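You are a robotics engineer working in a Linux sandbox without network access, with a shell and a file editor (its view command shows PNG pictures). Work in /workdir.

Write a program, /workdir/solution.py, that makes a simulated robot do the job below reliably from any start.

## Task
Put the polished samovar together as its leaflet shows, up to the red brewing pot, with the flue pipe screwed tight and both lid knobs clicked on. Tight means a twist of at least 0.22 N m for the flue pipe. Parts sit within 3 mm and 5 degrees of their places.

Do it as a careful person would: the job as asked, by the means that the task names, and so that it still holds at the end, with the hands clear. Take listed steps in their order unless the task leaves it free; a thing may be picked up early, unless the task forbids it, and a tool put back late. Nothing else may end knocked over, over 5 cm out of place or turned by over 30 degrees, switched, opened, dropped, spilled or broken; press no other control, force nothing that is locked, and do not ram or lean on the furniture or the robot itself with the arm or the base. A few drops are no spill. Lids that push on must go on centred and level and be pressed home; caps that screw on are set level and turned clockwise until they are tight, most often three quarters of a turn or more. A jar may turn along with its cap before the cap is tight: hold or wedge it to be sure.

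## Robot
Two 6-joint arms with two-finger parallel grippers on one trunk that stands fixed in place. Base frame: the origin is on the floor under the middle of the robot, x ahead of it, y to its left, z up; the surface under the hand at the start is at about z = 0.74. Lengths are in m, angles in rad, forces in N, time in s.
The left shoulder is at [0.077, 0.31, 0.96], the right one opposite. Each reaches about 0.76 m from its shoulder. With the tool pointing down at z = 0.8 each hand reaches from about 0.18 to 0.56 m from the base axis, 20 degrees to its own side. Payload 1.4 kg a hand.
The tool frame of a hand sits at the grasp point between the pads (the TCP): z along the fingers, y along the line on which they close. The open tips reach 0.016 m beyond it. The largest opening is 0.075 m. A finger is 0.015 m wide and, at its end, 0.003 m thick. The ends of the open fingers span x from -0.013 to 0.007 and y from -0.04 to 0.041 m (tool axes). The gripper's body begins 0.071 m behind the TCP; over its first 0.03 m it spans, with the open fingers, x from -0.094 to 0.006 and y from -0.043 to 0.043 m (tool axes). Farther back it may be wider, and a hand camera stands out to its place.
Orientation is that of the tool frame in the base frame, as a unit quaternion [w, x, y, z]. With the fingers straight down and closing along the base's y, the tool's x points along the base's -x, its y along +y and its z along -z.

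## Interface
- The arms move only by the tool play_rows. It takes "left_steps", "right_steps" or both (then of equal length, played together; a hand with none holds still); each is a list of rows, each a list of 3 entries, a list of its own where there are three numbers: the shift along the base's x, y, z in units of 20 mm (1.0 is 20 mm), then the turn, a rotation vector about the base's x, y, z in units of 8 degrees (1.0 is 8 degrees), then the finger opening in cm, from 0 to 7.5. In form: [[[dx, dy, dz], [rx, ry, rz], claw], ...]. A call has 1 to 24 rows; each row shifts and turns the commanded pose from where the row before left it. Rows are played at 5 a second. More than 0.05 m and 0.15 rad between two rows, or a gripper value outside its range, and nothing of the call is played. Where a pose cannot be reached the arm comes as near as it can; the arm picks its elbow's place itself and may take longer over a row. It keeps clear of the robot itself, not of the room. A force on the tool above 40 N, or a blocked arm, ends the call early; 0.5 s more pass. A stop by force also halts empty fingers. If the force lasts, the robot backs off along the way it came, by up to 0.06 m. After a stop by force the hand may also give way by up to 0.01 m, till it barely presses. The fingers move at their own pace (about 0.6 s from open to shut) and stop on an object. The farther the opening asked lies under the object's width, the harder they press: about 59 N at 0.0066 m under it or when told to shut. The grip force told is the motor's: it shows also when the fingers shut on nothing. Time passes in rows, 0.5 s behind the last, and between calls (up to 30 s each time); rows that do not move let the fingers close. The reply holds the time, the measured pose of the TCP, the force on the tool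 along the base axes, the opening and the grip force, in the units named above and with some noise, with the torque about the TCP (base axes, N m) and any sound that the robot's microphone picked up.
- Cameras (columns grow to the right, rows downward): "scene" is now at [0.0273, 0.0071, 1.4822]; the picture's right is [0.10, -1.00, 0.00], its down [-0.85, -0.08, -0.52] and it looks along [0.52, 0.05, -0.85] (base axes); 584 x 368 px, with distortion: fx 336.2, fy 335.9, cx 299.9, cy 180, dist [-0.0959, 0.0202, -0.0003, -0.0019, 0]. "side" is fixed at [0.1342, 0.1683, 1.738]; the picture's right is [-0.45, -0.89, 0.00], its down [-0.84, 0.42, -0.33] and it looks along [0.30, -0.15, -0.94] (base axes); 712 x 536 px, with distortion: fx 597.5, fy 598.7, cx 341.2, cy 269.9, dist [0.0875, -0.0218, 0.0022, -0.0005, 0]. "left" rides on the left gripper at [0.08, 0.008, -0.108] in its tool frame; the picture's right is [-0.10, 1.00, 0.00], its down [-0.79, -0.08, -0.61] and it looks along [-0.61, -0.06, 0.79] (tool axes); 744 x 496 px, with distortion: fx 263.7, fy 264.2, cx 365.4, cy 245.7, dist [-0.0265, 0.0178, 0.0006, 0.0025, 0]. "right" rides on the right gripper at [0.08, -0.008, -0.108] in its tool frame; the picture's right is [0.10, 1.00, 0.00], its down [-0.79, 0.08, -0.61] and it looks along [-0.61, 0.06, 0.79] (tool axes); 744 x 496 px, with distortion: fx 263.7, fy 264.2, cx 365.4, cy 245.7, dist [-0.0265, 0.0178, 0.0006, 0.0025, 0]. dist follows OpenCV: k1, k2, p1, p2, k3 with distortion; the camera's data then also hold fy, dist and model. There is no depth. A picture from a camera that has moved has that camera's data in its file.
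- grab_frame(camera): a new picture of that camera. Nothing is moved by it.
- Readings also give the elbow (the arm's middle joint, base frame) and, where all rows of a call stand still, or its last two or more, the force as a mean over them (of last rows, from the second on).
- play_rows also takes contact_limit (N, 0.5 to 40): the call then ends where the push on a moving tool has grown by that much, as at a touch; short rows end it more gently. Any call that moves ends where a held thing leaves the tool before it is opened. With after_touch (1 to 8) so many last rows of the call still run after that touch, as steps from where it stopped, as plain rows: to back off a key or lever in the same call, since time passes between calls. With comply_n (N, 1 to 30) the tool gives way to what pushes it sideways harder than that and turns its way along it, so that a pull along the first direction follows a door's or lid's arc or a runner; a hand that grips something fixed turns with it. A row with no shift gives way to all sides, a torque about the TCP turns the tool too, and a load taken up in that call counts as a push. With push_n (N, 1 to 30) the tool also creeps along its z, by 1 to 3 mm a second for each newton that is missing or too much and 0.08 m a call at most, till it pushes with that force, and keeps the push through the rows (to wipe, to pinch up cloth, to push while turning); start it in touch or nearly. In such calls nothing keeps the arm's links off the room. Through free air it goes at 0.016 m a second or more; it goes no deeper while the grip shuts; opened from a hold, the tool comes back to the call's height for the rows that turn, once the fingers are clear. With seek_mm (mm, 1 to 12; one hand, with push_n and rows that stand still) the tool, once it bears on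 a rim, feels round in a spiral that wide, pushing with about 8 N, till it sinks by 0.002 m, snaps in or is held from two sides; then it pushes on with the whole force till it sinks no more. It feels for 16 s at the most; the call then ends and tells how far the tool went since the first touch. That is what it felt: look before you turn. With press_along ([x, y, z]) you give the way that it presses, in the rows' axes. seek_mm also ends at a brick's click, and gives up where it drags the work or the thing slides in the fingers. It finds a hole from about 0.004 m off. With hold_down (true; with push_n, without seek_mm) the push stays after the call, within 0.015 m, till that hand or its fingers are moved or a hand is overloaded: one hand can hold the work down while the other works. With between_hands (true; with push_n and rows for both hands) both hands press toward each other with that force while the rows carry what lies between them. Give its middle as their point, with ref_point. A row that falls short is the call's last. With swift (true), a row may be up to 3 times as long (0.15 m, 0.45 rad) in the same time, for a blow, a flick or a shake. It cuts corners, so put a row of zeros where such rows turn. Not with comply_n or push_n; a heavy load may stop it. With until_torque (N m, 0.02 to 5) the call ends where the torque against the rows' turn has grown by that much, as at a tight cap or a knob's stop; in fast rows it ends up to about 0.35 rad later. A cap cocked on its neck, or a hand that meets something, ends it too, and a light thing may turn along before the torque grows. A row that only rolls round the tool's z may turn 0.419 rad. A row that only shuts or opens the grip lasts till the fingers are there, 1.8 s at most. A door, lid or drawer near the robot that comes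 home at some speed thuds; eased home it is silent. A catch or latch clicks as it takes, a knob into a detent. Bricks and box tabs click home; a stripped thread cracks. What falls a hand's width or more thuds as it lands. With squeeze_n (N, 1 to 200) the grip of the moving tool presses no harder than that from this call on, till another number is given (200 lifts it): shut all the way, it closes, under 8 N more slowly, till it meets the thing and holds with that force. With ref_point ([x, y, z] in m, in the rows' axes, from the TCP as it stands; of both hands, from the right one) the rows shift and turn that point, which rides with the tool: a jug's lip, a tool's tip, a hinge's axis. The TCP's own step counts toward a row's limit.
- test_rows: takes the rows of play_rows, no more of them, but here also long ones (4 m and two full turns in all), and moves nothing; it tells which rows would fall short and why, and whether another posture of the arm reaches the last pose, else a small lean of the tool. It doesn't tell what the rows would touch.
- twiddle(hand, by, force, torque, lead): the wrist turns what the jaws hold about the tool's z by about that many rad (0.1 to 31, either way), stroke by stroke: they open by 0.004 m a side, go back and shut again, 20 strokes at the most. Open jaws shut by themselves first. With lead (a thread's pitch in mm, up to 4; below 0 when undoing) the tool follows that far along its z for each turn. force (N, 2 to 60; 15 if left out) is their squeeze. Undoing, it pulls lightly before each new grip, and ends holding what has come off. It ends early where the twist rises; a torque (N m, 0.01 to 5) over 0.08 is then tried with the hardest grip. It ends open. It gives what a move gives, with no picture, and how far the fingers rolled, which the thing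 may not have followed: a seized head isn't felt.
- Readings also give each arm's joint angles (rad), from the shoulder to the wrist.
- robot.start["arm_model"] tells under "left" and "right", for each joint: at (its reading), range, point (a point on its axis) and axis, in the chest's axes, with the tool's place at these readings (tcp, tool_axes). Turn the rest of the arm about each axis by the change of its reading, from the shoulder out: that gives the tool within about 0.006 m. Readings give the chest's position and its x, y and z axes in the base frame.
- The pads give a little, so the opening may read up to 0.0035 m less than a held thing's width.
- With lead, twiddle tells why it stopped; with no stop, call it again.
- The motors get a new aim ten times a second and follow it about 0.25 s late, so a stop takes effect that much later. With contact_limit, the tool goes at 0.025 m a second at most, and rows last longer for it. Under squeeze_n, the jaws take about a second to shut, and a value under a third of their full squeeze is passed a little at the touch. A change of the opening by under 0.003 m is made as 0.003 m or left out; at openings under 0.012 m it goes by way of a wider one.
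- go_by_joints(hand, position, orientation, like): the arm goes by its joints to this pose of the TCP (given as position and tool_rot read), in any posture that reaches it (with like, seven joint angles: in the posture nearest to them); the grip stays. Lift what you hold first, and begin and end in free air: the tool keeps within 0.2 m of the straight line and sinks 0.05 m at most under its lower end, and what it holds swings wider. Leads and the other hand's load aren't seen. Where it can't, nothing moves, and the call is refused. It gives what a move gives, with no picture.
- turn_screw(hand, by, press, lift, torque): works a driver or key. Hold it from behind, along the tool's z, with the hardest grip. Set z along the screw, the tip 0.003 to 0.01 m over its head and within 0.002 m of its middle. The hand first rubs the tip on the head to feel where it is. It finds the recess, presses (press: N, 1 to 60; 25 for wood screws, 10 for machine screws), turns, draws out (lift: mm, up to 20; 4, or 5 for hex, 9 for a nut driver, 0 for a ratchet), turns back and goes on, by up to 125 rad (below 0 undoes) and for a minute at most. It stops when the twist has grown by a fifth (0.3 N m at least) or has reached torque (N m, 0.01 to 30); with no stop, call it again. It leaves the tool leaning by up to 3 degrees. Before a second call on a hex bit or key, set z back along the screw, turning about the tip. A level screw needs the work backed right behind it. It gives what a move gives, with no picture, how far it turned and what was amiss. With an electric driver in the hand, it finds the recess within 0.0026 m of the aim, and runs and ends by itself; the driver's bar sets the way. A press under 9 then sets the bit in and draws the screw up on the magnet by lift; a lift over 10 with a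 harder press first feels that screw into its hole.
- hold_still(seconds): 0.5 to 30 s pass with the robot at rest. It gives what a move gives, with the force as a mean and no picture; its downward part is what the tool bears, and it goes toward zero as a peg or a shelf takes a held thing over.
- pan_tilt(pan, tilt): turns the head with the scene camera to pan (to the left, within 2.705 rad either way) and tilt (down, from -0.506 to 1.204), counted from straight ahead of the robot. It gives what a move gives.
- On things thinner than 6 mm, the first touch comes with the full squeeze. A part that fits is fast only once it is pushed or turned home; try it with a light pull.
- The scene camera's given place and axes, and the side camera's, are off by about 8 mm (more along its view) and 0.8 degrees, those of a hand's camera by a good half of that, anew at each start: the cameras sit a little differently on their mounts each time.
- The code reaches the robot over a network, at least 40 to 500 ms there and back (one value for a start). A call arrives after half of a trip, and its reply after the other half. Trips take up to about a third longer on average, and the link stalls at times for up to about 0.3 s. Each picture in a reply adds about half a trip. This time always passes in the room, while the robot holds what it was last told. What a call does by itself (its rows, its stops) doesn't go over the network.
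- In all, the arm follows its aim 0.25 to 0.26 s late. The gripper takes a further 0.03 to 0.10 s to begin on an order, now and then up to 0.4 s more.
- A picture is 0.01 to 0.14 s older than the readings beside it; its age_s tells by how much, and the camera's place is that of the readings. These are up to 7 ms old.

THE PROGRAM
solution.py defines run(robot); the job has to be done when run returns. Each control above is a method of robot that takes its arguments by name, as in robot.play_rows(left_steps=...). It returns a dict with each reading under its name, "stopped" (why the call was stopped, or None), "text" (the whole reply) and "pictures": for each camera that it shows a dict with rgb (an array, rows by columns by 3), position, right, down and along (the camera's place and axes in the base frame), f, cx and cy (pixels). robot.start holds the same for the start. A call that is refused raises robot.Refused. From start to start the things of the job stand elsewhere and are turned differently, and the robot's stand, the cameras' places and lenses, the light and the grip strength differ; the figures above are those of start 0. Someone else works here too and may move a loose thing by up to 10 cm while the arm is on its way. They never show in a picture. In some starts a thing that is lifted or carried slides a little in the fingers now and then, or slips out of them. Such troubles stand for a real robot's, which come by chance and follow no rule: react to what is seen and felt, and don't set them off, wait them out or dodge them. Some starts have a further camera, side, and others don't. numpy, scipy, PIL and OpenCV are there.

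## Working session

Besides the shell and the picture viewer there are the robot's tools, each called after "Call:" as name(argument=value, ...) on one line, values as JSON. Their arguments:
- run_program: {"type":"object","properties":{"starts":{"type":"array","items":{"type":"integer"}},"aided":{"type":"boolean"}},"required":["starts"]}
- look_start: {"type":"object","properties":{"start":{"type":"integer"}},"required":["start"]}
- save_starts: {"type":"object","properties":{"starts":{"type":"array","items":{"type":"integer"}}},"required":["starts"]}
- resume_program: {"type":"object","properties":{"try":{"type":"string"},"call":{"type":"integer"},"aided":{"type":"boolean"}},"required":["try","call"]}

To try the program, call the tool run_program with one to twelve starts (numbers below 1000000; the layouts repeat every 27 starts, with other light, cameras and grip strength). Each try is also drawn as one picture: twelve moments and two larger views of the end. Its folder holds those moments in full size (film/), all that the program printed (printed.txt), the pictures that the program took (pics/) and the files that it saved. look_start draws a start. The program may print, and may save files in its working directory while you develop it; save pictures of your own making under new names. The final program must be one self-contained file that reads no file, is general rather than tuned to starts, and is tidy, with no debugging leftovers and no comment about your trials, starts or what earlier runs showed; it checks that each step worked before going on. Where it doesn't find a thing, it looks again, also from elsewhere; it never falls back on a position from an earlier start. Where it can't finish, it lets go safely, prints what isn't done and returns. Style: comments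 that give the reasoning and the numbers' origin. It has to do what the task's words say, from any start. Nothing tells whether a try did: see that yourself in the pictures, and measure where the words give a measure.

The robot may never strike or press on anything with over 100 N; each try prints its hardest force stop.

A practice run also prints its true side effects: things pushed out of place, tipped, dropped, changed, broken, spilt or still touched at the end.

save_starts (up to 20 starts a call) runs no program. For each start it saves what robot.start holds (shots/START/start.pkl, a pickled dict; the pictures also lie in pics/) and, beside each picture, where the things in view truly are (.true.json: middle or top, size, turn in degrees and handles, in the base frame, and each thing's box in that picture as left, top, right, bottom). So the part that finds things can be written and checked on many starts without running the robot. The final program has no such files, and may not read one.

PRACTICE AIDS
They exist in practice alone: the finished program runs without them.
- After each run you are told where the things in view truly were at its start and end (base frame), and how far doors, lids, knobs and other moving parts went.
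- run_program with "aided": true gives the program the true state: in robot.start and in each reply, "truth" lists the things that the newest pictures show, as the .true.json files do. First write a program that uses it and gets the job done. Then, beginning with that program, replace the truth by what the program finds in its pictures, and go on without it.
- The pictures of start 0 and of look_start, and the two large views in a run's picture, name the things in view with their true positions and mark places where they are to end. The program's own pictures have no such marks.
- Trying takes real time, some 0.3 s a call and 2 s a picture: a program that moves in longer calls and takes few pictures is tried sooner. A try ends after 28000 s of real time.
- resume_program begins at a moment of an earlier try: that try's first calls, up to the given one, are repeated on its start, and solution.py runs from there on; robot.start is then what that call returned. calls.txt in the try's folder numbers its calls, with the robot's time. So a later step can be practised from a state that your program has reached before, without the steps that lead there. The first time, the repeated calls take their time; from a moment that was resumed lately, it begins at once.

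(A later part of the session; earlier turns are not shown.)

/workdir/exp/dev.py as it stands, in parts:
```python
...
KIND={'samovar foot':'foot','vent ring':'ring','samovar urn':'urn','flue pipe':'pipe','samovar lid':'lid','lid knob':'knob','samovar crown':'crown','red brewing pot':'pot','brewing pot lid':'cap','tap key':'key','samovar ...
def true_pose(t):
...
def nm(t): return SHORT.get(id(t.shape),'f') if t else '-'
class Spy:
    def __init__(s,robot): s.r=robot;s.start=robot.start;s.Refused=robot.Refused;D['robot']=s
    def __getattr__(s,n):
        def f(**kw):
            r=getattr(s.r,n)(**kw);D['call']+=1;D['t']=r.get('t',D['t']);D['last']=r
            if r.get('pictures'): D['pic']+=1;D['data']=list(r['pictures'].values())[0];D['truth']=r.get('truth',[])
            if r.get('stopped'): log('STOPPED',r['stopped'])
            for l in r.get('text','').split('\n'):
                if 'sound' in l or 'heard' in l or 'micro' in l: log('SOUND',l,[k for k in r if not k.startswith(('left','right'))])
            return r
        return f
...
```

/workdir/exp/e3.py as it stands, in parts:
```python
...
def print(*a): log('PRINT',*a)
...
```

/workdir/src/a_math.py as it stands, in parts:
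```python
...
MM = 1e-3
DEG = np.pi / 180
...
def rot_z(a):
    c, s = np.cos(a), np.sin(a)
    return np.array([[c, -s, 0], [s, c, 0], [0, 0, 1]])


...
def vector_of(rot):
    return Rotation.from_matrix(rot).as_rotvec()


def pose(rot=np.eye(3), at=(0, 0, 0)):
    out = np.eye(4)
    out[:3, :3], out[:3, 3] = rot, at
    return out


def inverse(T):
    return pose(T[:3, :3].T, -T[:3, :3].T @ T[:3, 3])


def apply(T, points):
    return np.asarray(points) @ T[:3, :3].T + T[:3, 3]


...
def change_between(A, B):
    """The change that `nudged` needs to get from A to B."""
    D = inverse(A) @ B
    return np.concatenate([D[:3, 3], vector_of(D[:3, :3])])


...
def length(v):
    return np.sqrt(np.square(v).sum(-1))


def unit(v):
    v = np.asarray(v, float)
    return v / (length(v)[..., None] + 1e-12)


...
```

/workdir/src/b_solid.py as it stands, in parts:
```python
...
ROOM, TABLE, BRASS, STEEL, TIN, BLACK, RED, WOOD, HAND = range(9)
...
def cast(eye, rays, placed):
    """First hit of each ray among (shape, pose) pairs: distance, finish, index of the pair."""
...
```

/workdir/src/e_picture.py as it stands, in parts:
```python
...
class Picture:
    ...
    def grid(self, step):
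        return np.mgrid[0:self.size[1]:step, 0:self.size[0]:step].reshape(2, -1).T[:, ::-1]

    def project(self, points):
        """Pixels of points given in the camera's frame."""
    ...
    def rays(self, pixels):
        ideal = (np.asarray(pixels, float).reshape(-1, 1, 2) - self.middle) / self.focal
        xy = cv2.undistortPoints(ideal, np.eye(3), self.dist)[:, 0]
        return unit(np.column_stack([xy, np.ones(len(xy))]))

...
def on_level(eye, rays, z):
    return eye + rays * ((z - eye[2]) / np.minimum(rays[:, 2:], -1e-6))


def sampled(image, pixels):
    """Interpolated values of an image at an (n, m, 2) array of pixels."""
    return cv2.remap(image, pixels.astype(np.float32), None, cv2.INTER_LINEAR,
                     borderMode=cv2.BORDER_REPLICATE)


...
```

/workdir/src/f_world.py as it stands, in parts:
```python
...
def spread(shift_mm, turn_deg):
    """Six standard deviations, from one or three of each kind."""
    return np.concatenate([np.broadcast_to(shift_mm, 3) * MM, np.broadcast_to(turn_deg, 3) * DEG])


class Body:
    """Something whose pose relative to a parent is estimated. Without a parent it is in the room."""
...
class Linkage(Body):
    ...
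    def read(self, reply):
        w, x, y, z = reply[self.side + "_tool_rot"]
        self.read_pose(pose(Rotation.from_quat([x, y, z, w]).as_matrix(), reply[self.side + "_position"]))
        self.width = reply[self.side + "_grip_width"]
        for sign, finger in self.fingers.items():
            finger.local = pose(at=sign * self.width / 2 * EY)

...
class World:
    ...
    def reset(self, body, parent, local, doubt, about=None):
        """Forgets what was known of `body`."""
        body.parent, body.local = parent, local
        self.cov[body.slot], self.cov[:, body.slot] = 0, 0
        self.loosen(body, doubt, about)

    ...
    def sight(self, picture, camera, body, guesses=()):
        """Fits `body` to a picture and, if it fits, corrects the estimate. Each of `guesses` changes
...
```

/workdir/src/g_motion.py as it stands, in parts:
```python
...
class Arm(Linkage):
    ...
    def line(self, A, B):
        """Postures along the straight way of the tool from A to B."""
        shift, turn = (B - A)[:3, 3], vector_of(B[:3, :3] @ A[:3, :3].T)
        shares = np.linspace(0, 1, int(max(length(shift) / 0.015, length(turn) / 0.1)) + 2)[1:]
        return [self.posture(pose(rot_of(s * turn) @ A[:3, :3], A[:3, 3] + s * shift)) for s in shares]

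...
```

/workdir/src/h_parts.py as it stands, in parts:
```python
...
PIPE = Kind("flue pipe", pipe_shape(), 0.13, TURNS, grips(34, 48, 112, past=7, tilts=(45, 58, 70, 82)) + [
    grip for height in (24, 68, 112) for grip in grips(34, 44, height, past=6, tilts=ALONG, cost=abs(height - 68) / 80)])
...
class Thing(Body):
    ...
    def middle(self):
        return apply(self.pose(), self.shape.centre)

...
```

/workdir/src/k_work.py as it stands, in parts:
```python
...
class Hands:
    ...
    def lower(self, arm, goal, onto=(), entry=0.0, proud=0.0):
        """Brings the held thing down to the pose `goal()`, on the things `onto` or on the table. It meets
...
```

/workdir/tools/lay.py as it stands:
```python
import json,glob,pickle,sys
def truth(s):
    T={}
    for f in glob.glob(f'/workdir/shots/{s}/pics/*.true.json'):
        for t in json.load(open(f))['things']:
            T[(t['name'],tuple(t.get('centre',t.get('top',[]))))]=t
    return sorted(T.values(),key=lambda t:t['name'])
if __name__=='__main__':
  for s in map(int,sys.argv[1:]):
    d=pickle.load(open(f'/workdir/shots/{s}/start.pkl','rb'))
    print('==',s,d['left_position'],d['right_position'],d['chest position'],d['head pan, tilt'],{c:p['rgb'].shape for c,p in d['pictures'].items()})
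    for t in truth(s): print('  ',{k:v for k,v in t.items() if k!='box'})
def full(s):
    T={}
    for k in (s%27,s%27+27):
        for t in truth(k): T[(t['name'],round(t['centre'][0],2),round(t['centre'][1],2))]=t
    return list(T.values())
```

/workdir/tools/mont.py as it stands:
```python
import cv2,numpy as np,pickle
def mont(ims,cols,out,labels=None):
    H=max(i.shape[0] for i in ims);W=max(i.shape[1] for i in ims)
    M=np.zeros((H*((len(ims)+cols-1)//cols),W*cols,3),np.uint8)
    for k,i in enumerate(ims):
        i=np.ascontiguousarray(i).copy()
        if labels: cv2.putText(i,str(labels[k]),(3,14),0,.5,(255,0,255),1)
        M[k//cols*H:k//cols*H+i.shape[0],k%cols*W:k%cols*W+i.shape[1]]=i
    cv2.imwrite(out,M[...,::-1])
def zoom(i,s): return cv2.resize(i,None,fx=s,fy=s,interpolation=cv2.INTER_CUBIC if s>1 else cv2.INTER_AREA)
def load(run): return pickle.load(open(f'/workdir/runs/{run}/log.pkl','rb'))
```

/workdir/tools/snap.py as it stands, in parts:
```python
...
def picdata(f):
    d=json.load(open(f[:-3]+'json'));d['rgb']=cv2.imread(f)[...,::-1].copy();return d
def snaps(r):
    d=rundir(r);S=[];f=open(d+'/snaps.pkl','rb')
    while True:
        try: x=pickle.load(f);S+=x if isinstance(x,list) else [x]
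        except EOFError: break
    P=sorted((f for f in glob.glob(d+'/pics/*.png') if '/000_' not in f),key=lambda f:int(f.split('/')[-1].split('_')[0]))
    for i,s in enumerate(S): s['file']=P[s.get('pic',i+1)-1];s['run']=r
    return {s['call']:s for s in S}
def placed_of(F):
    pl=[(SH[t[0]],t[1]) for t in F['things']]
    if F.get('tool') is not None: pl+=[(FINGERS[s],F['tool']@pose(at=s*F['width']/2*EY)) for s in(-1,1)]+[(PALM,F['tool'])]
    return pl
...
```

View /workdir/tmp/a.png

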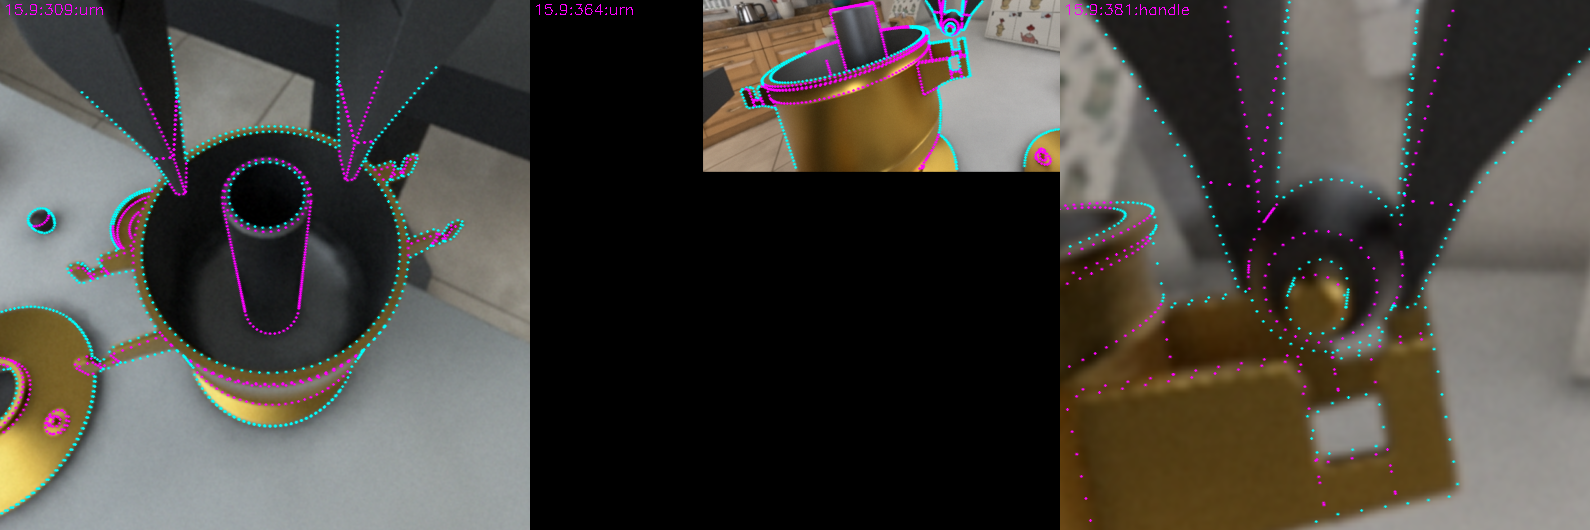

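```bash
cd /workdir
cat > tmp/s1.py <<'E'
exec(open('/workdir/tools/snap.py').read().split("if __name__")[0])
N={'samovar foot':'foot','vent ring':'ring','samovar urn':'urn','flue pipe':'pipe','samovar lid':'lid','lid knob':'knob','samovar crown':'crown','red brewing pot':'pot','brewing pot lid':'cap','tap key':'key','samovar handle':'handle','polishing holder':'holder'}
C=dict(foot=(0,0,36),ring=(0,0,12),urn=(0,-27,56),pipe=(0,0,68),lid=(0,0,13),knob=(0,0,9.5),crown=(0,0,14.5),pot=(2,0,29),cap=(0,0,14.5),key=(0,0,27.5),handle=(0,0,0))
for st in map(int,sys.argv[2:]):
    ep=[];last=None
    for c,F in list(snaps(f'{sys.argv[1]}.{st}').items())+[(0,dict(things=[]))]:
        h=[t for t in F['things'] if t[3]=='arm'];k=h[0][0] if h else None
        if k!=last and ep:
            E=np.array([e[1] for e in ep]);P=np.array([e[2] for e in ep]);d=P-P[0];A=np.array([vector_of(e[3]@ep[0][3].T)/DEG for e in ep])
            if length(E).max()>2.2 or length(d).max()>2.2: print(st,last,ep[0][0],'n',len(ep),'maxerr',E[length(E).argmax()],'@',ep[length(E).argmax()][0],'slide',d[length(d).argmax()],'@',ep[length(d).argmax()][0],'est turn',A[length(A).argmax()])
            ep=[]
        last=k
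        if h:
            p=apply(h[0][1],np.array(C[k])*MM);u=[u for u in F['truth'] if N.get(u['name'])==k]
            if u:
                u=np.array(min(u,key=lambda u:length(u['centre']-p))['centre']);ep.append((c,(p-u)@F['tool'][:3,:3]*1e3,apply(inverse(F['tool']),u)*1e3,(inverse(F['tool'])@h[0][1])[:3,:3]))
E
python tmp/s1.py 15 1 2 4 5 6 7 8 9 10 11 12 13
```

```text
1 pipe 21 n 3 maxerr [ 0.3 -0.8  2.8] @ 23 slide [-0.4  0.5 -0.5] @ 23 est turn [-0.1 -1.3  0. ]
1 urn 97 n 6 maxerr [-1.4  2.1 -0.3] @ 113 slide [ 1.2  0.4 -1.3] @ 109 est turn [ 0.1 -0.   0.1]
1 pipe 137 n 3 maxerr [ 1.5 -0.2 -1.2] @ 137 slide [ 2.3 -0.3 -1.6] @ 142 est turn [ 0.1 -0.  -0. ]
1 handle 320 n 5 maxerr [-1.2  2.2 -0.4] @ 320 slide [-0.6  1.8 -0.2] @ 322 est turn [-0.1  0.4  0. ]
2 urn 116 n 4 maxerr [-1.1  2.1 -0.1] @ 118 slide [ 0.6  0.2 -0.6] @ 128 est turn [ 0.  -0.1 -0.1]
2 pipe 155 n 3 maxerr [-0.2 -2.   0.9] @ 157 slide [ 0.1  2.5 -1. ] @ 157 est turn [-0.  0. -0.]
4 urn 102 n 5 maxerr [ 0.2  1.5 -2.1] @ 102 slide [ 1.5 -0.1 -1.8] @ 104 est turn [-0.1 -0.  -0. ]
4 pipe 326 n 6 maxerr [-1.2 -1.2 -1.7] @ 343 slide [ 0.3 -0.7 -1.7] @ 333 est turn [-0.2  0.2 -0.9]
5 urn 125 n 4 maxerr [-1.9  1.7 -0.5] @ 127 slide [ 1.2 -0.4  0.9] @ 127 est turn [-0.1 -0.   0. ]
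5 pipe 179 n 4 maxerr [ 0.8 -0.8 -3.2] @ 186 slide [-0.2  1.   0.4] @ 186 est turn [ 0.  -0.3 -0. ]
5 handle 337 n 3 maxerr [-2.2  0.5 -0.2] @ 337 slide [-3.1  0.9  0.7] @ 343 est turn [0.  0.1 0. ]
5 pot 566 n 6 maxerr [ 1.6  1.6 -0.4] @ 574 slide [ 0.5 -1.4 -0.5] @ 574 est turn [ 0. -0. -0.]
6 knob 46 n 3 maxerr [ 1.8 -0.8 -1.1] @ 48 slide [-0.3  0.5 -0.3] @ 48 est turn [-0.1 -0.3  0.1]
6 urn 136 n 4 maxerr [ 2.6  0.6 -0. ] @ 139 slide [-1.8 -0.1 -0.8] @ 139 est turn [-0.2  0.  -0.1]
6 pipe 194 n 4 maxerr [ 1.3  0.5 -2.6] @ 194 slide [ 0.5  1.6 -0.7] @ 207 est turn [ 0.  -0.1  0. ]
8 foot 24 n 3 maxerr [-0.2 -0.4  1.3] @ 28 slide [ 0.1  0.7 -2.1] @ 28 est turn [-0.   0.   0.1]
8 urn 128 n 5 maxerr [-1.   2.  -0.7] @ 128 slide [-0.9  0.9 -0.3] @ 140 est turn [-0.1 -0.   0.1]
9 urn 98 n 4 maxerr [2.9 1.9 0.7] @ 109 slide [-2.5  0.1 -1.1] @ 109 est turn [ 0.  -0.   0.1]
9 pipe 155 n 3 maxerr [3.2 1.4 1.3] @ 158 slide [-5.9 -1.5 -0.2] @ 158 est turn [ 0.  0. -0.]
9 pipe 181 n 3 maxerr [ 1.4 -1.3 -1. ] @ 189 slide [-2.6  1.9 -0.9] @ 189 est turn [-0.  -0.2  0. ]
9 handle 362 n 30 maxerr [ 4.7  0.2 -4.5] @ 451 slide [-1.3 -0.7 -1.2] @ 401 est turn [0.1 3.2 0. ]
10 knob 23 n 3 maxerr [-1.6  0.7 -0.4] @ 26 slide [ 3.2 -0.4 -0.3] @ 26 est turn [-0.3 -0.2  0.1]
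10 crown 46 n 3 maxerr [-0.1  2.   0.3] @ 50 slide [ 0.8 -2.4 -1.2] @ 50 est turn [-0. -0. -0.]
10 urn 122 n 3 maxerr [ 2.3  1.4 -0.9] @ 130 slide [ 3.2 -1.   3.3] @ 125 est turn [-0.3 -0.4  3.8]
10 pipe 154 n 3 maxerr [18.4 -0.5 -9.1] @ 157 slide [-18.5  -0.7   8.5] @ 157 est turn [ 0.  -1.2  0.1]
11 urn 115 n 3 maxerr [-0.5 -2.6 -1. ] @ 117 slide [ 1.4  1.5 -0.2] @ 117 est turn [-0.   0.   0.1]
11 urn 138 n 4 maxerr [-0.5  1.5 -1.7] @ 138 slide [ 0.3 -0.3 -0.7] @ 145 est turn [ 0.1  0.1 -0. ]
11 pipe 170 n 3 maxerr [-1.4  0.4 -1.8] @ 170 slide [-1.3  1.6 -2.5] @ 175 est turn [ 0.1  0.4 -0.1]
11 pipe 222 n 3 maxerr [ 0.8  1.1 -2.9] @ 224 slide [ 0.5 -0.4 -0.8] @ 229 est turn [ 0.  -0.2  0.1]
11 handle 352 n 4 maxerr [-1.  -2.   0.1] @ 359 slide [ 1.5  1.7 -1.3] @ 361 est turn [-0.4  0.2 -0.3]
11 handle 378 n 3 maxerr [-1.8 -1.6  1.1] @ 382 slide [ 0.9  2.2 -0.9] @ 382 est turn [ 0.   0.2 -0. ]
11 key 411 n 3 maxerr [ 0.9  0.9 -1.9] @ 411 slide [ 1.3  0.1 -1.7] @ 415 est turn [-0.1  0.   0.2]
11 lid 479 n 4 maxerr [-1.7  0.6  1.8] @ 479 slide [-1.   2.6  1.7] @ 491 est turn [ 0. -0.  0.]
11 knob 547 n 3 maxerr [-0.7  2.1  0.3] @ 547 slide [-0.   1.8 -0.9] @ 552 est turn [ 0.4 -0.1 -0.1]
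11 pot 603 n 5 maxerr [3.4 1.9 1.6] @ 620 slide [-2.4 -1.5 -0.6] @ 620 est turn [-0.1  0.3 -0.1]
12 crown 22 n 3 maxerr [ 1.  -1.2 -1.2] @ 26 slide [-1.4  1.9  0.3] @ 26 est turn [ 0.  -0.2  0. ]
12 urn 137 n 5 maxerr [-1.   2.1 -0.5] @ 139 slide [ 0.5 -1.   6.4] @ 139 est turn [ 0.6 -3.3  0.2]
12 pipe 202 n 3 maxerr [ 0.7  1.2 -3.1] @ 202 slide [ 0.7  0.3 -0.2] @ 207 est turn [-0.1 -1.1  0.1]
12 key 415 n 6 maxerr [-0.2  1.6 -1.1] @ 415 slide [-0.3  2.8 -1.8] @ 430 est turn [-0.  -0.4  0.1]
12 lid 458 n 5 maxerr [-1.  -0.4 -0.6] @ 460 slide [4.1 0.9 7.6] @ 460 est turn [1.2 0.9 2.1]
12 knob 532 n 4 maxerr [-0.4  1.   4.2] @ 539 slide [-0.3  0.6 -0.4] @ 534 est turn [ 0.2 -8.8 -0. ]
13 knob 23 n 3 maxerr [ 2.3 -0.2 -0.4] @ 25 slide [-1.7  0.7 -0.2] @ 25 est turn [-0.3 -0.1  0. ]
13 urn 97 n 4 maxerr [ 0.1  2.5 -0. ] @ 108 slide [ 1.6 -0.9  1.9] @ 104 est turn [ 0.2  0.  -1. ]
13 key 401 n 6 maxerr [-1.7 -0.   2.2] @ 407 slide [ 0.9 -0.2 -1.6] @ 407 est turn [1.2 4.2 0.2]
13 pot 671 n 4 maxerr [-1.2 -2.8 -0.1] @ 671 slide [ 0.2 -2.3 -1.4] @ 681 est turn [-0. -0. -0.]
13 cap 734 n 4 maxerr [-3.1  1.3 -0.9] @ 734 slide [-1.4  1.6 -0.3] @ 742 est turn [-0.  0. -0.]
```

```bash
cd /workdir
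python - <<'E'
import sys;sys.path.insert(0,'tools')
from mont import *
import glob,json
S=[1,2,4,5,6,7,8,10,13]
F=[sorted(glob.glob(f'runs/015_start{s}/pics/*scene.png'))[1] for s in S]
mont([cv2.imread(f)[...,::-1] for f in F],3,'tmp/a.png',S)
for f in F:
    d=json.load(open(f[:-3]+'json'));print(d['position'],d['along'],d['f'])
E
```

```text
[0.0195, 0.0035, 1.475] [0.4281, 0.0224, -0.9035] 299.4
[0.0233, 0.0162, 1.4798] [0.478, 0.1117, -0.8712] 274.6
[0.0203, 0.0112, 1.4763] [0.4402, 0.0741, -0.8948] 265.9
[0.0259, 0.017, 1.4825] [0.5094, 0.12, -0.8521] 264.9
[0.0103, 0.0199, 1.4704] [0.3416, 0.1209, -0.932] 262.8
[0.0242, 0.0115, 1.4798] [0.4848, 0.0797, -0.871] 322.3
[0.0247, 0.0066, 1.4797] [0.4883, 0.046, -0.8715] 318.3
[0.0207, 0.0264, 1.4804] [0.463, 0.1838, -0.8671] 342.6
[0.0287, 0.0032, 1.4835] [0.5342, 0.0227, -0.8451] 323.4
```

View /workdir/tmp/a.png

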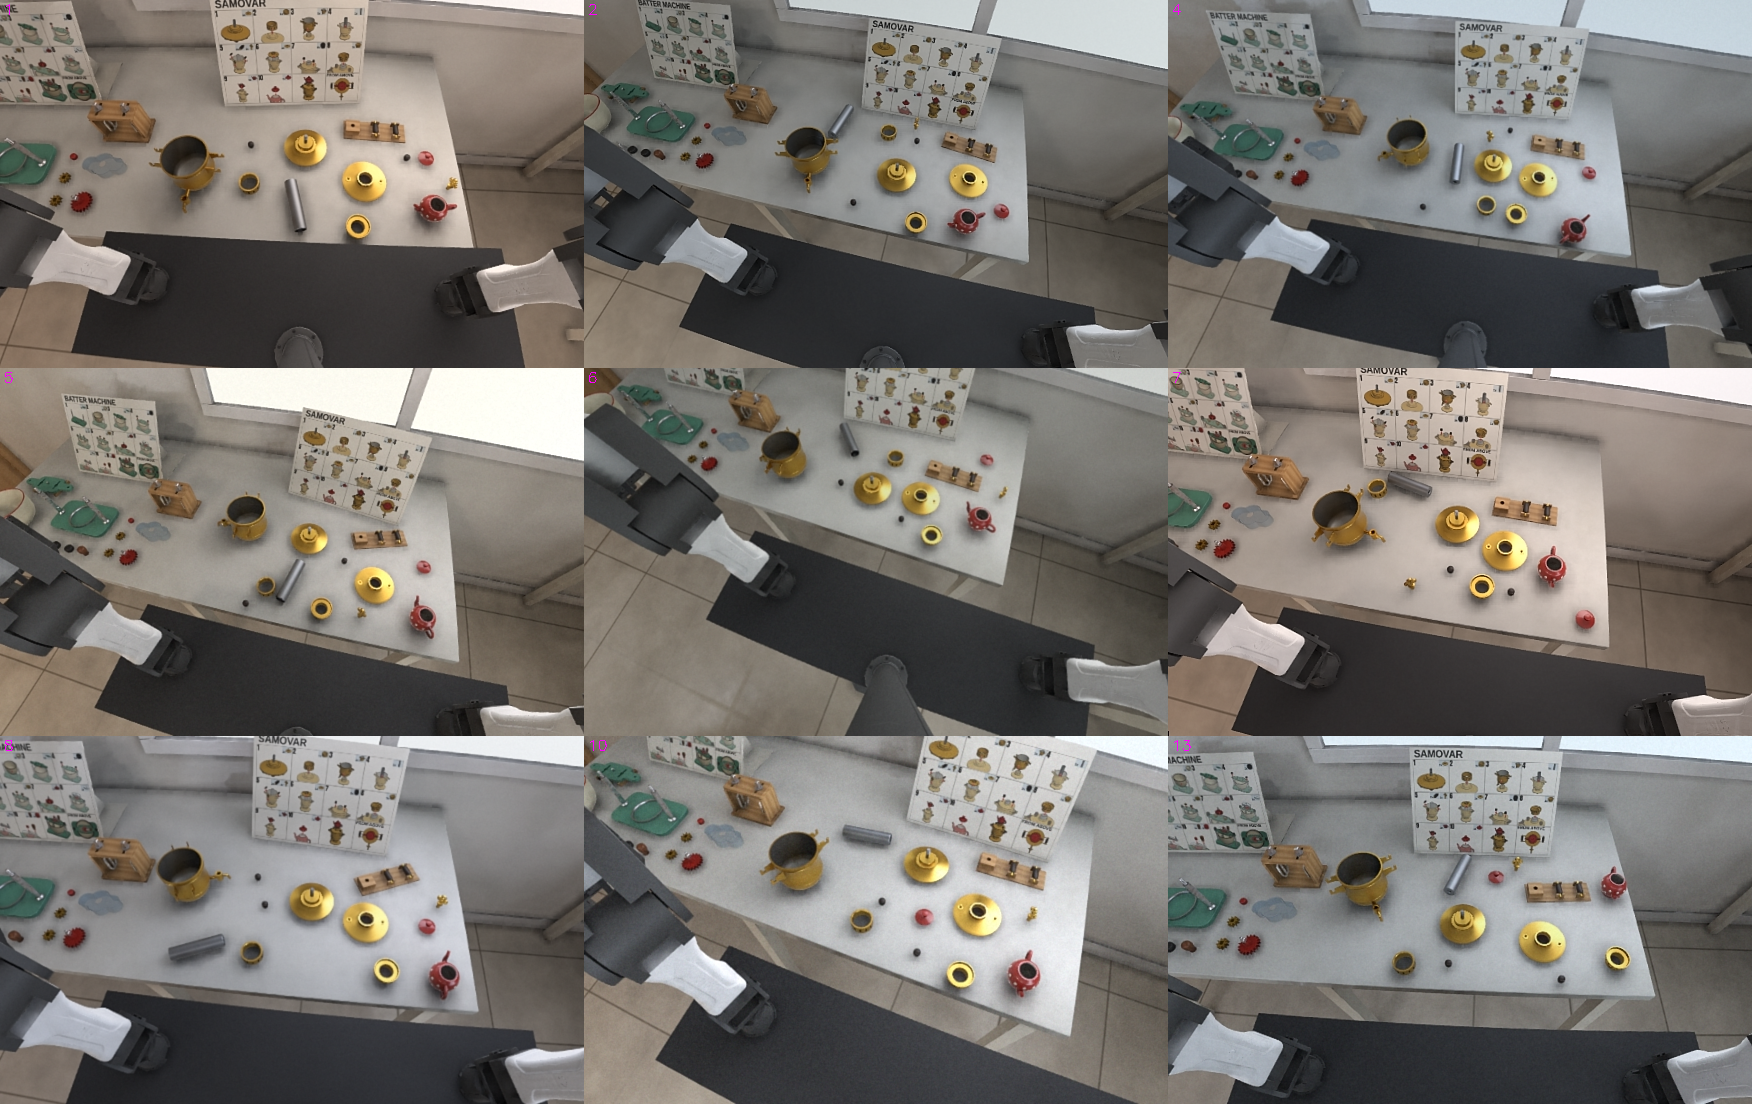

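```bash
cd /workdir
cat > tools/off.py <<'E'
"""Offline worlds from saved pictures."""
exec(open('/workdir/tools/snap.py').read().split("if __name__")[0])
import lay
_d=open('/workdir/exp/dev.py').read();exec(_d[_d.index('KIND={'):_d.index('class Spy')])
def scene_files(run='015'): return {int(d.split('start')[1]):sorted(glob.glob(d+'/pics/*scene.png'))[1] for d in sorted(glob.glob(f'/workdir/runs/{run}_*'))}
def true_world(start,data):
    w=World();pic=Picture(data);cam=Body(w,None,pic.told,spread((8,8,14),.8))
    for u in lay.full(start):
        if u['name'] in KIND:
            t=Thing(w,globals()[KIND[u['name']].upper()]);T=true_pose(u);w.reset(t,None,T,spread((.5,.5,.1),(.05,.05,.5)),pose(at=T[:3,3]));t.found=True
    q={nm(t):w.sight(pic,cam,t) for t in sorted(w.things,key=lambda t:(t.kind is PIPE,-t.shape.radius))}
    return w,pic,cam,q
class Still(World):
    """The world of one snapshot."""
    def __init__(s,F,doubt=spread(.7,.2)):
        super().__init__();s.cam=Body(s,None,F['cam'],doubt);s.extra=placed_of(F)[len(F['things']):];s.pic=Picture(picdata(F['file']))
        for k,T,q,par in F['things']:
            t=Thing(s,globals()[k.upper()]);s.reset(t,None,T,spread(.5,.5));t.found=True;t.q=q;t.par=par
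    def placed(s,camera): return super().placed(camera)+s.extra
E
cat > tmp/c1.py <<'E'
exec(open('/workdir/tools/off.py').read())
A={}
def add(key,w,pic,cam,step):
    px=pic.grid(step);T=cam.pose();t,f,o=cast(T[:3,3],pic.rays(px)@T[:3,:3].T,w.placed(cam));sh=(-(-pic.size[1]//step),-1)
    sp=on_level(T[:3,3],pic.rays(px)@T[:3,:3].T,.74);M=np.array([x.middle()[:2] for x in w.things]);ok=(f!=TABLE)|((sp[:,:2]>M.min(0))&(sp[:,:2]<M.max(0))).all(1)
    for k in range(1,9):
        m=cv2.erode((f==k).reshape(sh).astype(np.uint8),np.ones((3,3))).ravel().astype(bool)&ok
        if m.sum()>5:
            L=pic.looks[px[m,1],px[m,0]];A.setdefault((key,k),[]).append(L[np.random.choice(len(L),100)])
for s,f in scene_files().items():
    w,pic,cam,q=true_world(s,picdata(f));add('scene',w,pic,cam,1)
    print(s,change_between(pic.told,cam.pose())/spread(1,1),' '.join(f'{k}:{v or 0:.2f}' for k,v in q.items()))
    for F in list(snaps(f'15.{s}').values())[:30:3]:
        w=Still(F);add('hand',w,w.pic,w.cam,4)
np.set_printoptions(precision=2)
for k in sorted(A):
    L=np.vstack(A[k]);print(k[0],'ROOM TABLE BRASS STEEL TIN BLACK RED WOOD HAND'.split()[k[1]],*np.percentile(L,[3,16,50,84,97],axis=0).T)
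E
python tmp/c1.py
```

```text
1 [-1.4 10.9 -6.5  0.4  0.6  0.2] urn:0.54 holder:0.73 foot:0.75 pot:0.59 lid:0.75 key:0.67 crown:0.74 ring:0.57 handle:0.55 cap:0.76 knob:0.81 pipe:0.82
10 [-1.5  3.7 -2.2 -0.3 -0.7  0.2] urn:0.60 foot:0.72 pot:0.61 lid:0.71 key:0.64 crown:0.70 ring:0.53 handle:0.37 cap:0.73 knob:0.81 pipe:0.54
11 [ 4.2  1.3 16.7  0.5 -0.3 -1.2] urn:0.60 foot:0.76 pot:0.61 lid:0.75 key:0.74 crown:0.77 ring:0.62 handle:0.42 cap:0.75 knob:0.81 pipe:0.53
12 [-3.5  5.9 -1.8  0.2 -0.3 -0. ] urn:0.60 holder:0.71 foot:0.73 pot:0.52 lid:0.70 key:0.57 crown:0.72 ring:0.53 handle:0.52 cap:0.73 knob:0.79 pipe:0.67
13 [-1.8 11.1 -7.6 -0.  -0.2 -0.1] urn:0.66 holder:0.73 foot:0.76 pot:0.62 lid:0.75 key:0.68 crown:0.70 ring:0.66 handle:0.60 cap:0.75 knob:0.81 pipe:0.58
2 [-2.2  8.3 -4.   0.9  0.4 -0.4] urn:0.66 holder:0.73 foot:0.76 pot:0.63 lid:0.75 key:0.69 crown:0.78 ring:0.66 handle:0.52 cap:0.79 knob:0.81 pipe:0.56
4 [  7.4   2.5 -16.7   0.7   0.3   0.6] urn:0.57 holder:0.72 foot:0.73 pot:0.54 lid:0.74 key:0.63 crown:0.74 ring:0.62 handle:0.49 cap:0.75 knob:0.81 pipe:0.70
5 [7.1 1.3 5.  0.6 0.2 0. ] urn:0.57 holder:0.71 foot:0.75 pot:0.53 lid:0.74 key:0.62 crown:0.78 ring:0.52 handle:0.57 cap:0.76 knob:0.80 pipe:0.78
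6 [-1.  12.8  8.   0.4 -0.2  0.1] urn:0.62 holder:0.69 foot:0.73 pot:0.50 lid:0.71 key:0.63 crown:0.63 ring:0.61 handle:0.53 cap:0.69 knob:0.80 pipe:0.79
7 [  0.5   4.6 -16.2   0.2  -0.2  -0.2] urn:0.63 holder:0.73 foot:0.76 pot:0.62 lid:0.75 key:0.65 crown:0.76 ring:0.70 handle:0.59 cap:0.76 knob:0.83 pipe:0.64
8 [-9.4 -0.4 -3.5  0.3 -0.2 -0.2] urn:0.52 holder:0.72 foot:0.75 pot:0.57 lid:0.74 key:0.69 crown:0.65 ring:0.54 handle:0.54 cap:0.76 knob:0.81 pipe:0.62
9 [-1.   2.9 -7.7 -0.3 -0.3  0. ] urn:0.57 holder:0.72 foot:0.76 pot:0.57 lid:0.75 key:0.69 crown:0.73 ring:0.61 handle:0.58 cap:0.76 knob:0.82 pipe:0.47
hand TABLE [-0.56 -0.17  0.    0.07  0.16] [-0.01 -0.01 -0.    0.01  0.02] [-0.01 -0.01 -0.    0.01  0.02]
hand BRASS [-1.34 -0.84 -0.54 -0.05  0.28] [0.19 0.39 0.48 0.51 0.59] [0.   0.18 0.24 0.29 0.44]
hand STEEL [-1.61 -1.   -0.64 -0.22  0.05] [-0.07 -0.05 -0.02  0.02  0.29] [-0.03 -0.02 -0.01  0.03  0.19]
hand TIN [-1.99 -1.58 -1.18 -0.8  -0.45] [-0.    0.02  0.05  0.09  0.18] [-0.01  0.01  0.03  0.07  0.13]
hand BLACK [-2.23 -1.62 -1.41 -1.1  -0.73] [-0.04 -0.01  0.02  0.05  0.09] [-0.02  0.03  0.06  0.09  0.14]
hand RED [-1.37 -1.09 -0.8  -0.31  0.  ] [-0.03 -0.02  0.02  0.05  0.07] [0.16 0.29 0.58 0.89 1.11]
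hand WOOD [-1.05 -0.84 -0.56 -0.19 -0.04] [0.15 0.17 0.21 0.25 0.27] [0.16 0.18 0.21 0.25 0.28]
hand HAND [-2.05 -1.61 -1.25 -0.27  0.17] [-0.05 -0.03  0.    0.03  0.09] [-0.03 -0.01  0.01  0.04  0.08]
scene TABLE [-0.46 -0.13  0.01  0.11  0.19] [-0.02 -0.01 -0.    0.01  0.02] [-0.01 -0.01 -0.    0.01  0.03]
scene BRASS [-0.86 -0.61 -0.3   0.19  0.34] [0.28 0.39 0.46 0.5  0.55] [0.   0.13 0.21 0.25 0.31]
scene STEEL [-0.88 -0.75 -0.5  -0.11  0.12] [-0.07 -0.06 -0.04 -0.    0.03] [-0.04 -0.03 -0.02  0.01  0.04]
scene TIN [-1.88 -1.63 -1.4  -1.17 -0.78] [0.   0.03 0.07 0.12 0.19] [-0.    0.02  0.05  0.09  0.16]
scene BLACK [-1.52 -1.34 -1.03 -0.8  -0.69] [-0.02  0.    0.03  0.08  0.18] [0.02 0.05 0.08 0.13 0.18]
scene RED [-1.13 -0.94 -0.7  -0.4  -0.16] [-0.03 -0.02  0.01  0.04  0.07] [0.3  0.42 0.64 0.82 0.91]
scene WOOD [-0.77 -0.54 -0.27 -0.14 -0.05] [0.15 0.17 0.19 0.21 0.27] [0.15 0.17 0.19 0.22 0.26]
scene HAND [-1.6  -1.36 -1.2  -0.96 -0.02] [-0.07 -0.05 -0.04 -0.01  0.06] [-0.04 -0.02 -0.01  0.01  0.06]
```

```bash
cd /workdir && cat > tmp/c2.py <<'E'
exec(open('/workdir/tools/off.py').read())
from scipy.optimize import least_squares
ims=[]
def rect(pic,cam,L,lean,y0):
    u,v=np.meshgrid(np.arange(-240,240,.6),np.arange(330,-30,-.6));P=np.stack([u,y0+v*np.sin(lean),v*np.cos(lean)],-1)*MM
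    im=sampled(pic.rgb,pic.project(apply(inverse(cam)@L,P))).astype(np.uint8)
    for a in range(-200,201,50): cv2.line(im,(int((a+240)/.6),0),(int((a+240)/.6),600),(0,200,255),1) if a in(0,) else cv2.line(im,(int((a+240)/.6),0),(int((a+240)/.6),20),(0,0,255),1)
    for b in range(0,301,50): cv2.line(im,(0,int((330-b)/.6)),(800 if b==0 else 20,int((330-b)/.6)),(0,0,255),1)
    return im
for s,c,yaw in ((9,(.841,.049),-94),(1,(.716,.058),-85)):
    L=pose(rot_z(yaw*DEG),(*c,.74));w,pic,cam,q=true_world(s,picdata(scene_files()[s]));ims.append(rect(pic,cam.pose(),L,28*DEG,-96))
    S=snaps(f'15.{s}');F=max(S.values(),key=lambda F:unit(np.r_[c,.87]-F['cam'][:3,3])@F['tool'][:3,2]-.3*F['cam'][2,3]-any(t[3]=='arm' for t in F['things']));print(F['cam'][:3,3]*1e3)
    ims.append(rect(Picture(picdata(F['file'])),F['cam'],L,28*DEG,-96))
mont(ims,2,'tmp/a.png')
E
python tmp/c2.py
```

```text
[ 520.5 -174.7  826.4]
[ 208.6   61.8 1009.4]
```

View /workdir/tmp/a.png

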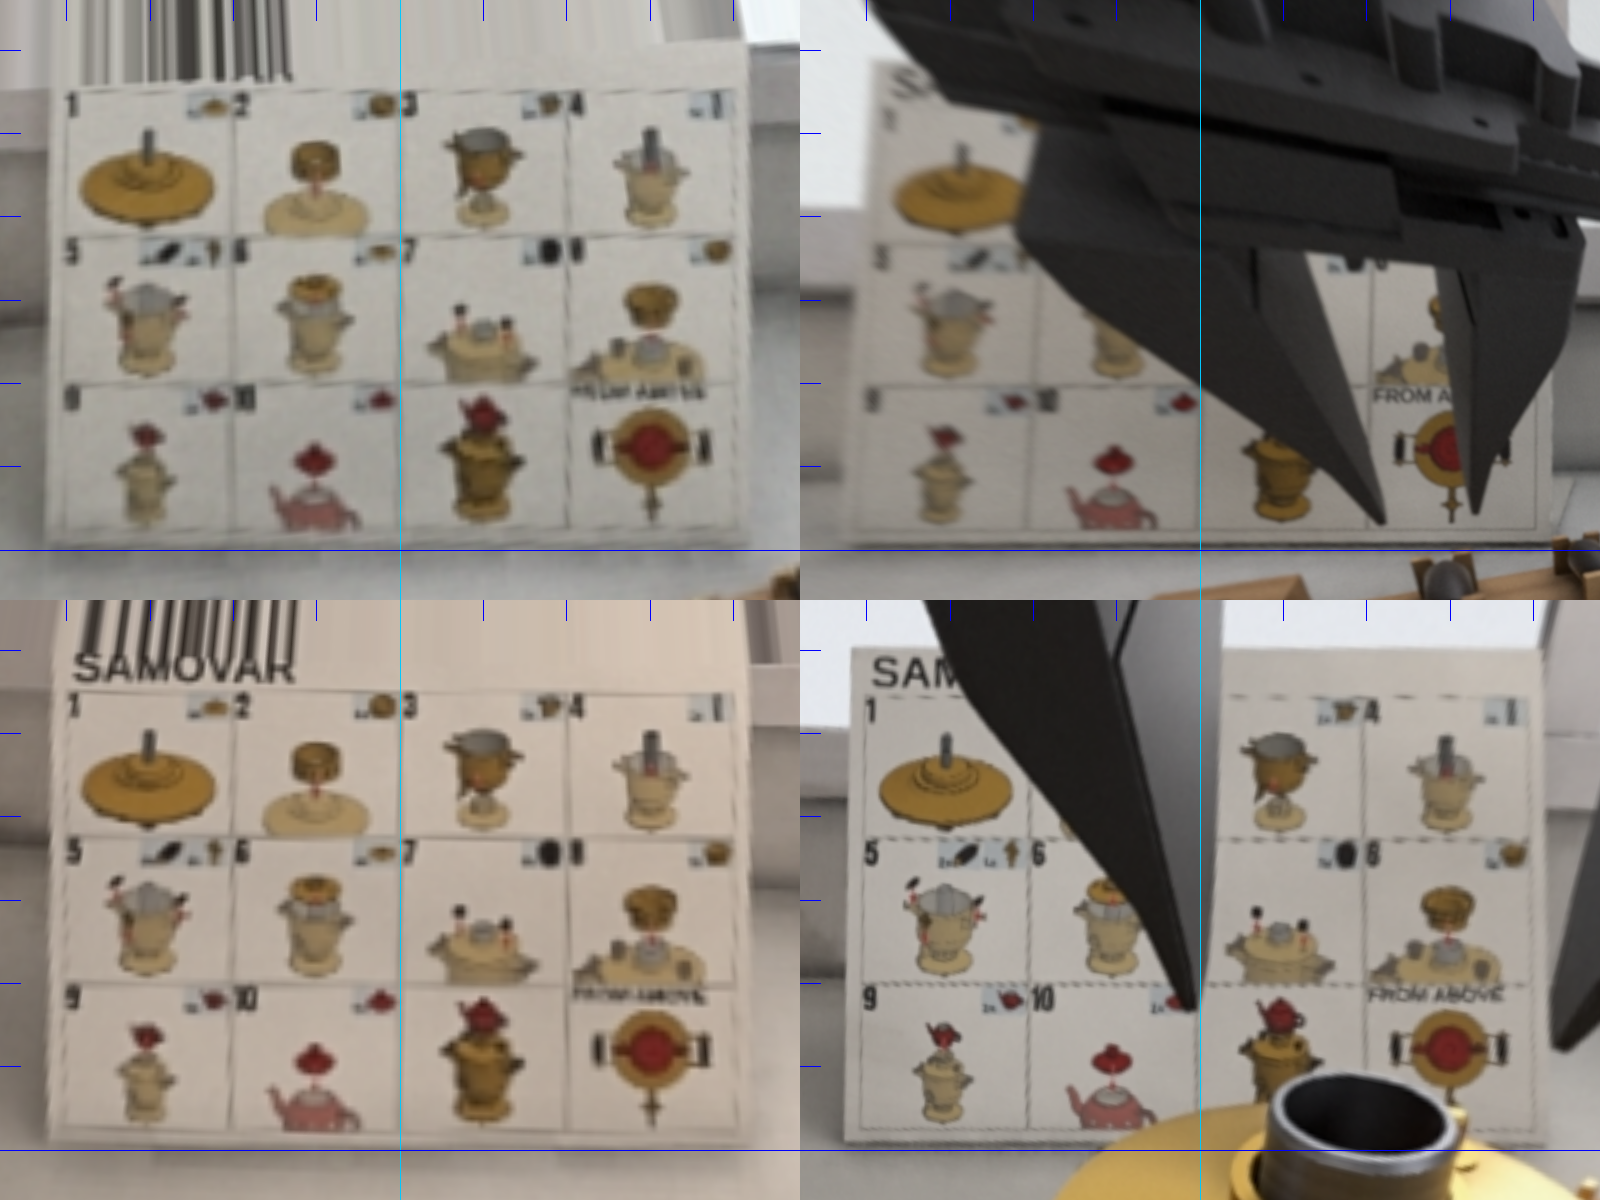

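```bash
cd /workdir && python - <<'E'
import sys;sys.path.insert(0,'tools');import lay,numpy as np
R=[]
for s in range(27):
    T=lay.full(s);big=[t['centre'] for t in T if t['name'] in('samovar urn','samovar foot','samovar lid','red brewing pot')]
    m=np.mean(big,0);sm=np.array([t['centre'] for t in T if t['name'] in('vent ring','tap key','lid knob','brewing pot lid','samovar crown','flue pipe')])
    al=np.vstack([big,sm]);o=[t['centre'][1] for t in T if t['name'] in('large gear',)];lf=[t for t in T if 'samovar leaflet'==t['name']]
    R.append([(sm-m)[:,1].min(),(sm-m)[:,1].max(),min(o)-m[1] if o else np.nan,min(o) if o else np.nan,*al.min(0)[:2],*al.max(0)[:2]]+([*lf[0]['centre'][:2],lf[0]['yaw']] if lf else [np.nan]*3))
np.set_printoptions(precision=3,suppress=True);print(np.nanmin(R,0));print(np.nanmax(R,0))
print({t['name']:t['size'] for s in range(27) for t in lay.full(s) if 'size' in t})
E
```

```text
[ -0.355   0.081   0.63    0.655   0.182  -0.394   0.464   0.205   0.675
   0.131 -92.   ]
[ -0.025   0.333   0.67    0.805   0.346  -0.116   0.723   0.539   0.707
   0.245 -82.   ]
{'brewing pot lid': [0.046, 0.046, 0.029], 'flue pipe': [0.034, 0.034, 0.136], 'gear cover': [0.124, 0.069, 0.028], 'large gear': [0.059, 0.058, 0.049], 'lid knob': [0.018, 0.018, 0.019], 'paddle beater': [0.022, 0.04, 0.115], 'red brewing pot': [0.121, 0.072, 0.058], 'samovar crown': [0.061, 0.061, 0.029], 'samovar foot': [0.12, 0.12, 0.072], 'samovar handle': [0.017, 0.054, 0.017], 'samovar lid': [0.12, 0.12, 0.026], 'samovar urn': [0.182, 0.174, 0.112], 'tap key': [0.031, 0.017, 0.055], 'vent ring': [0.054, 0.054, 0.024], 'polishing holder': [0.184, 0.064, 0.026], 'samovar leaflet': [0.42, 0.193, 0.265]}
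```

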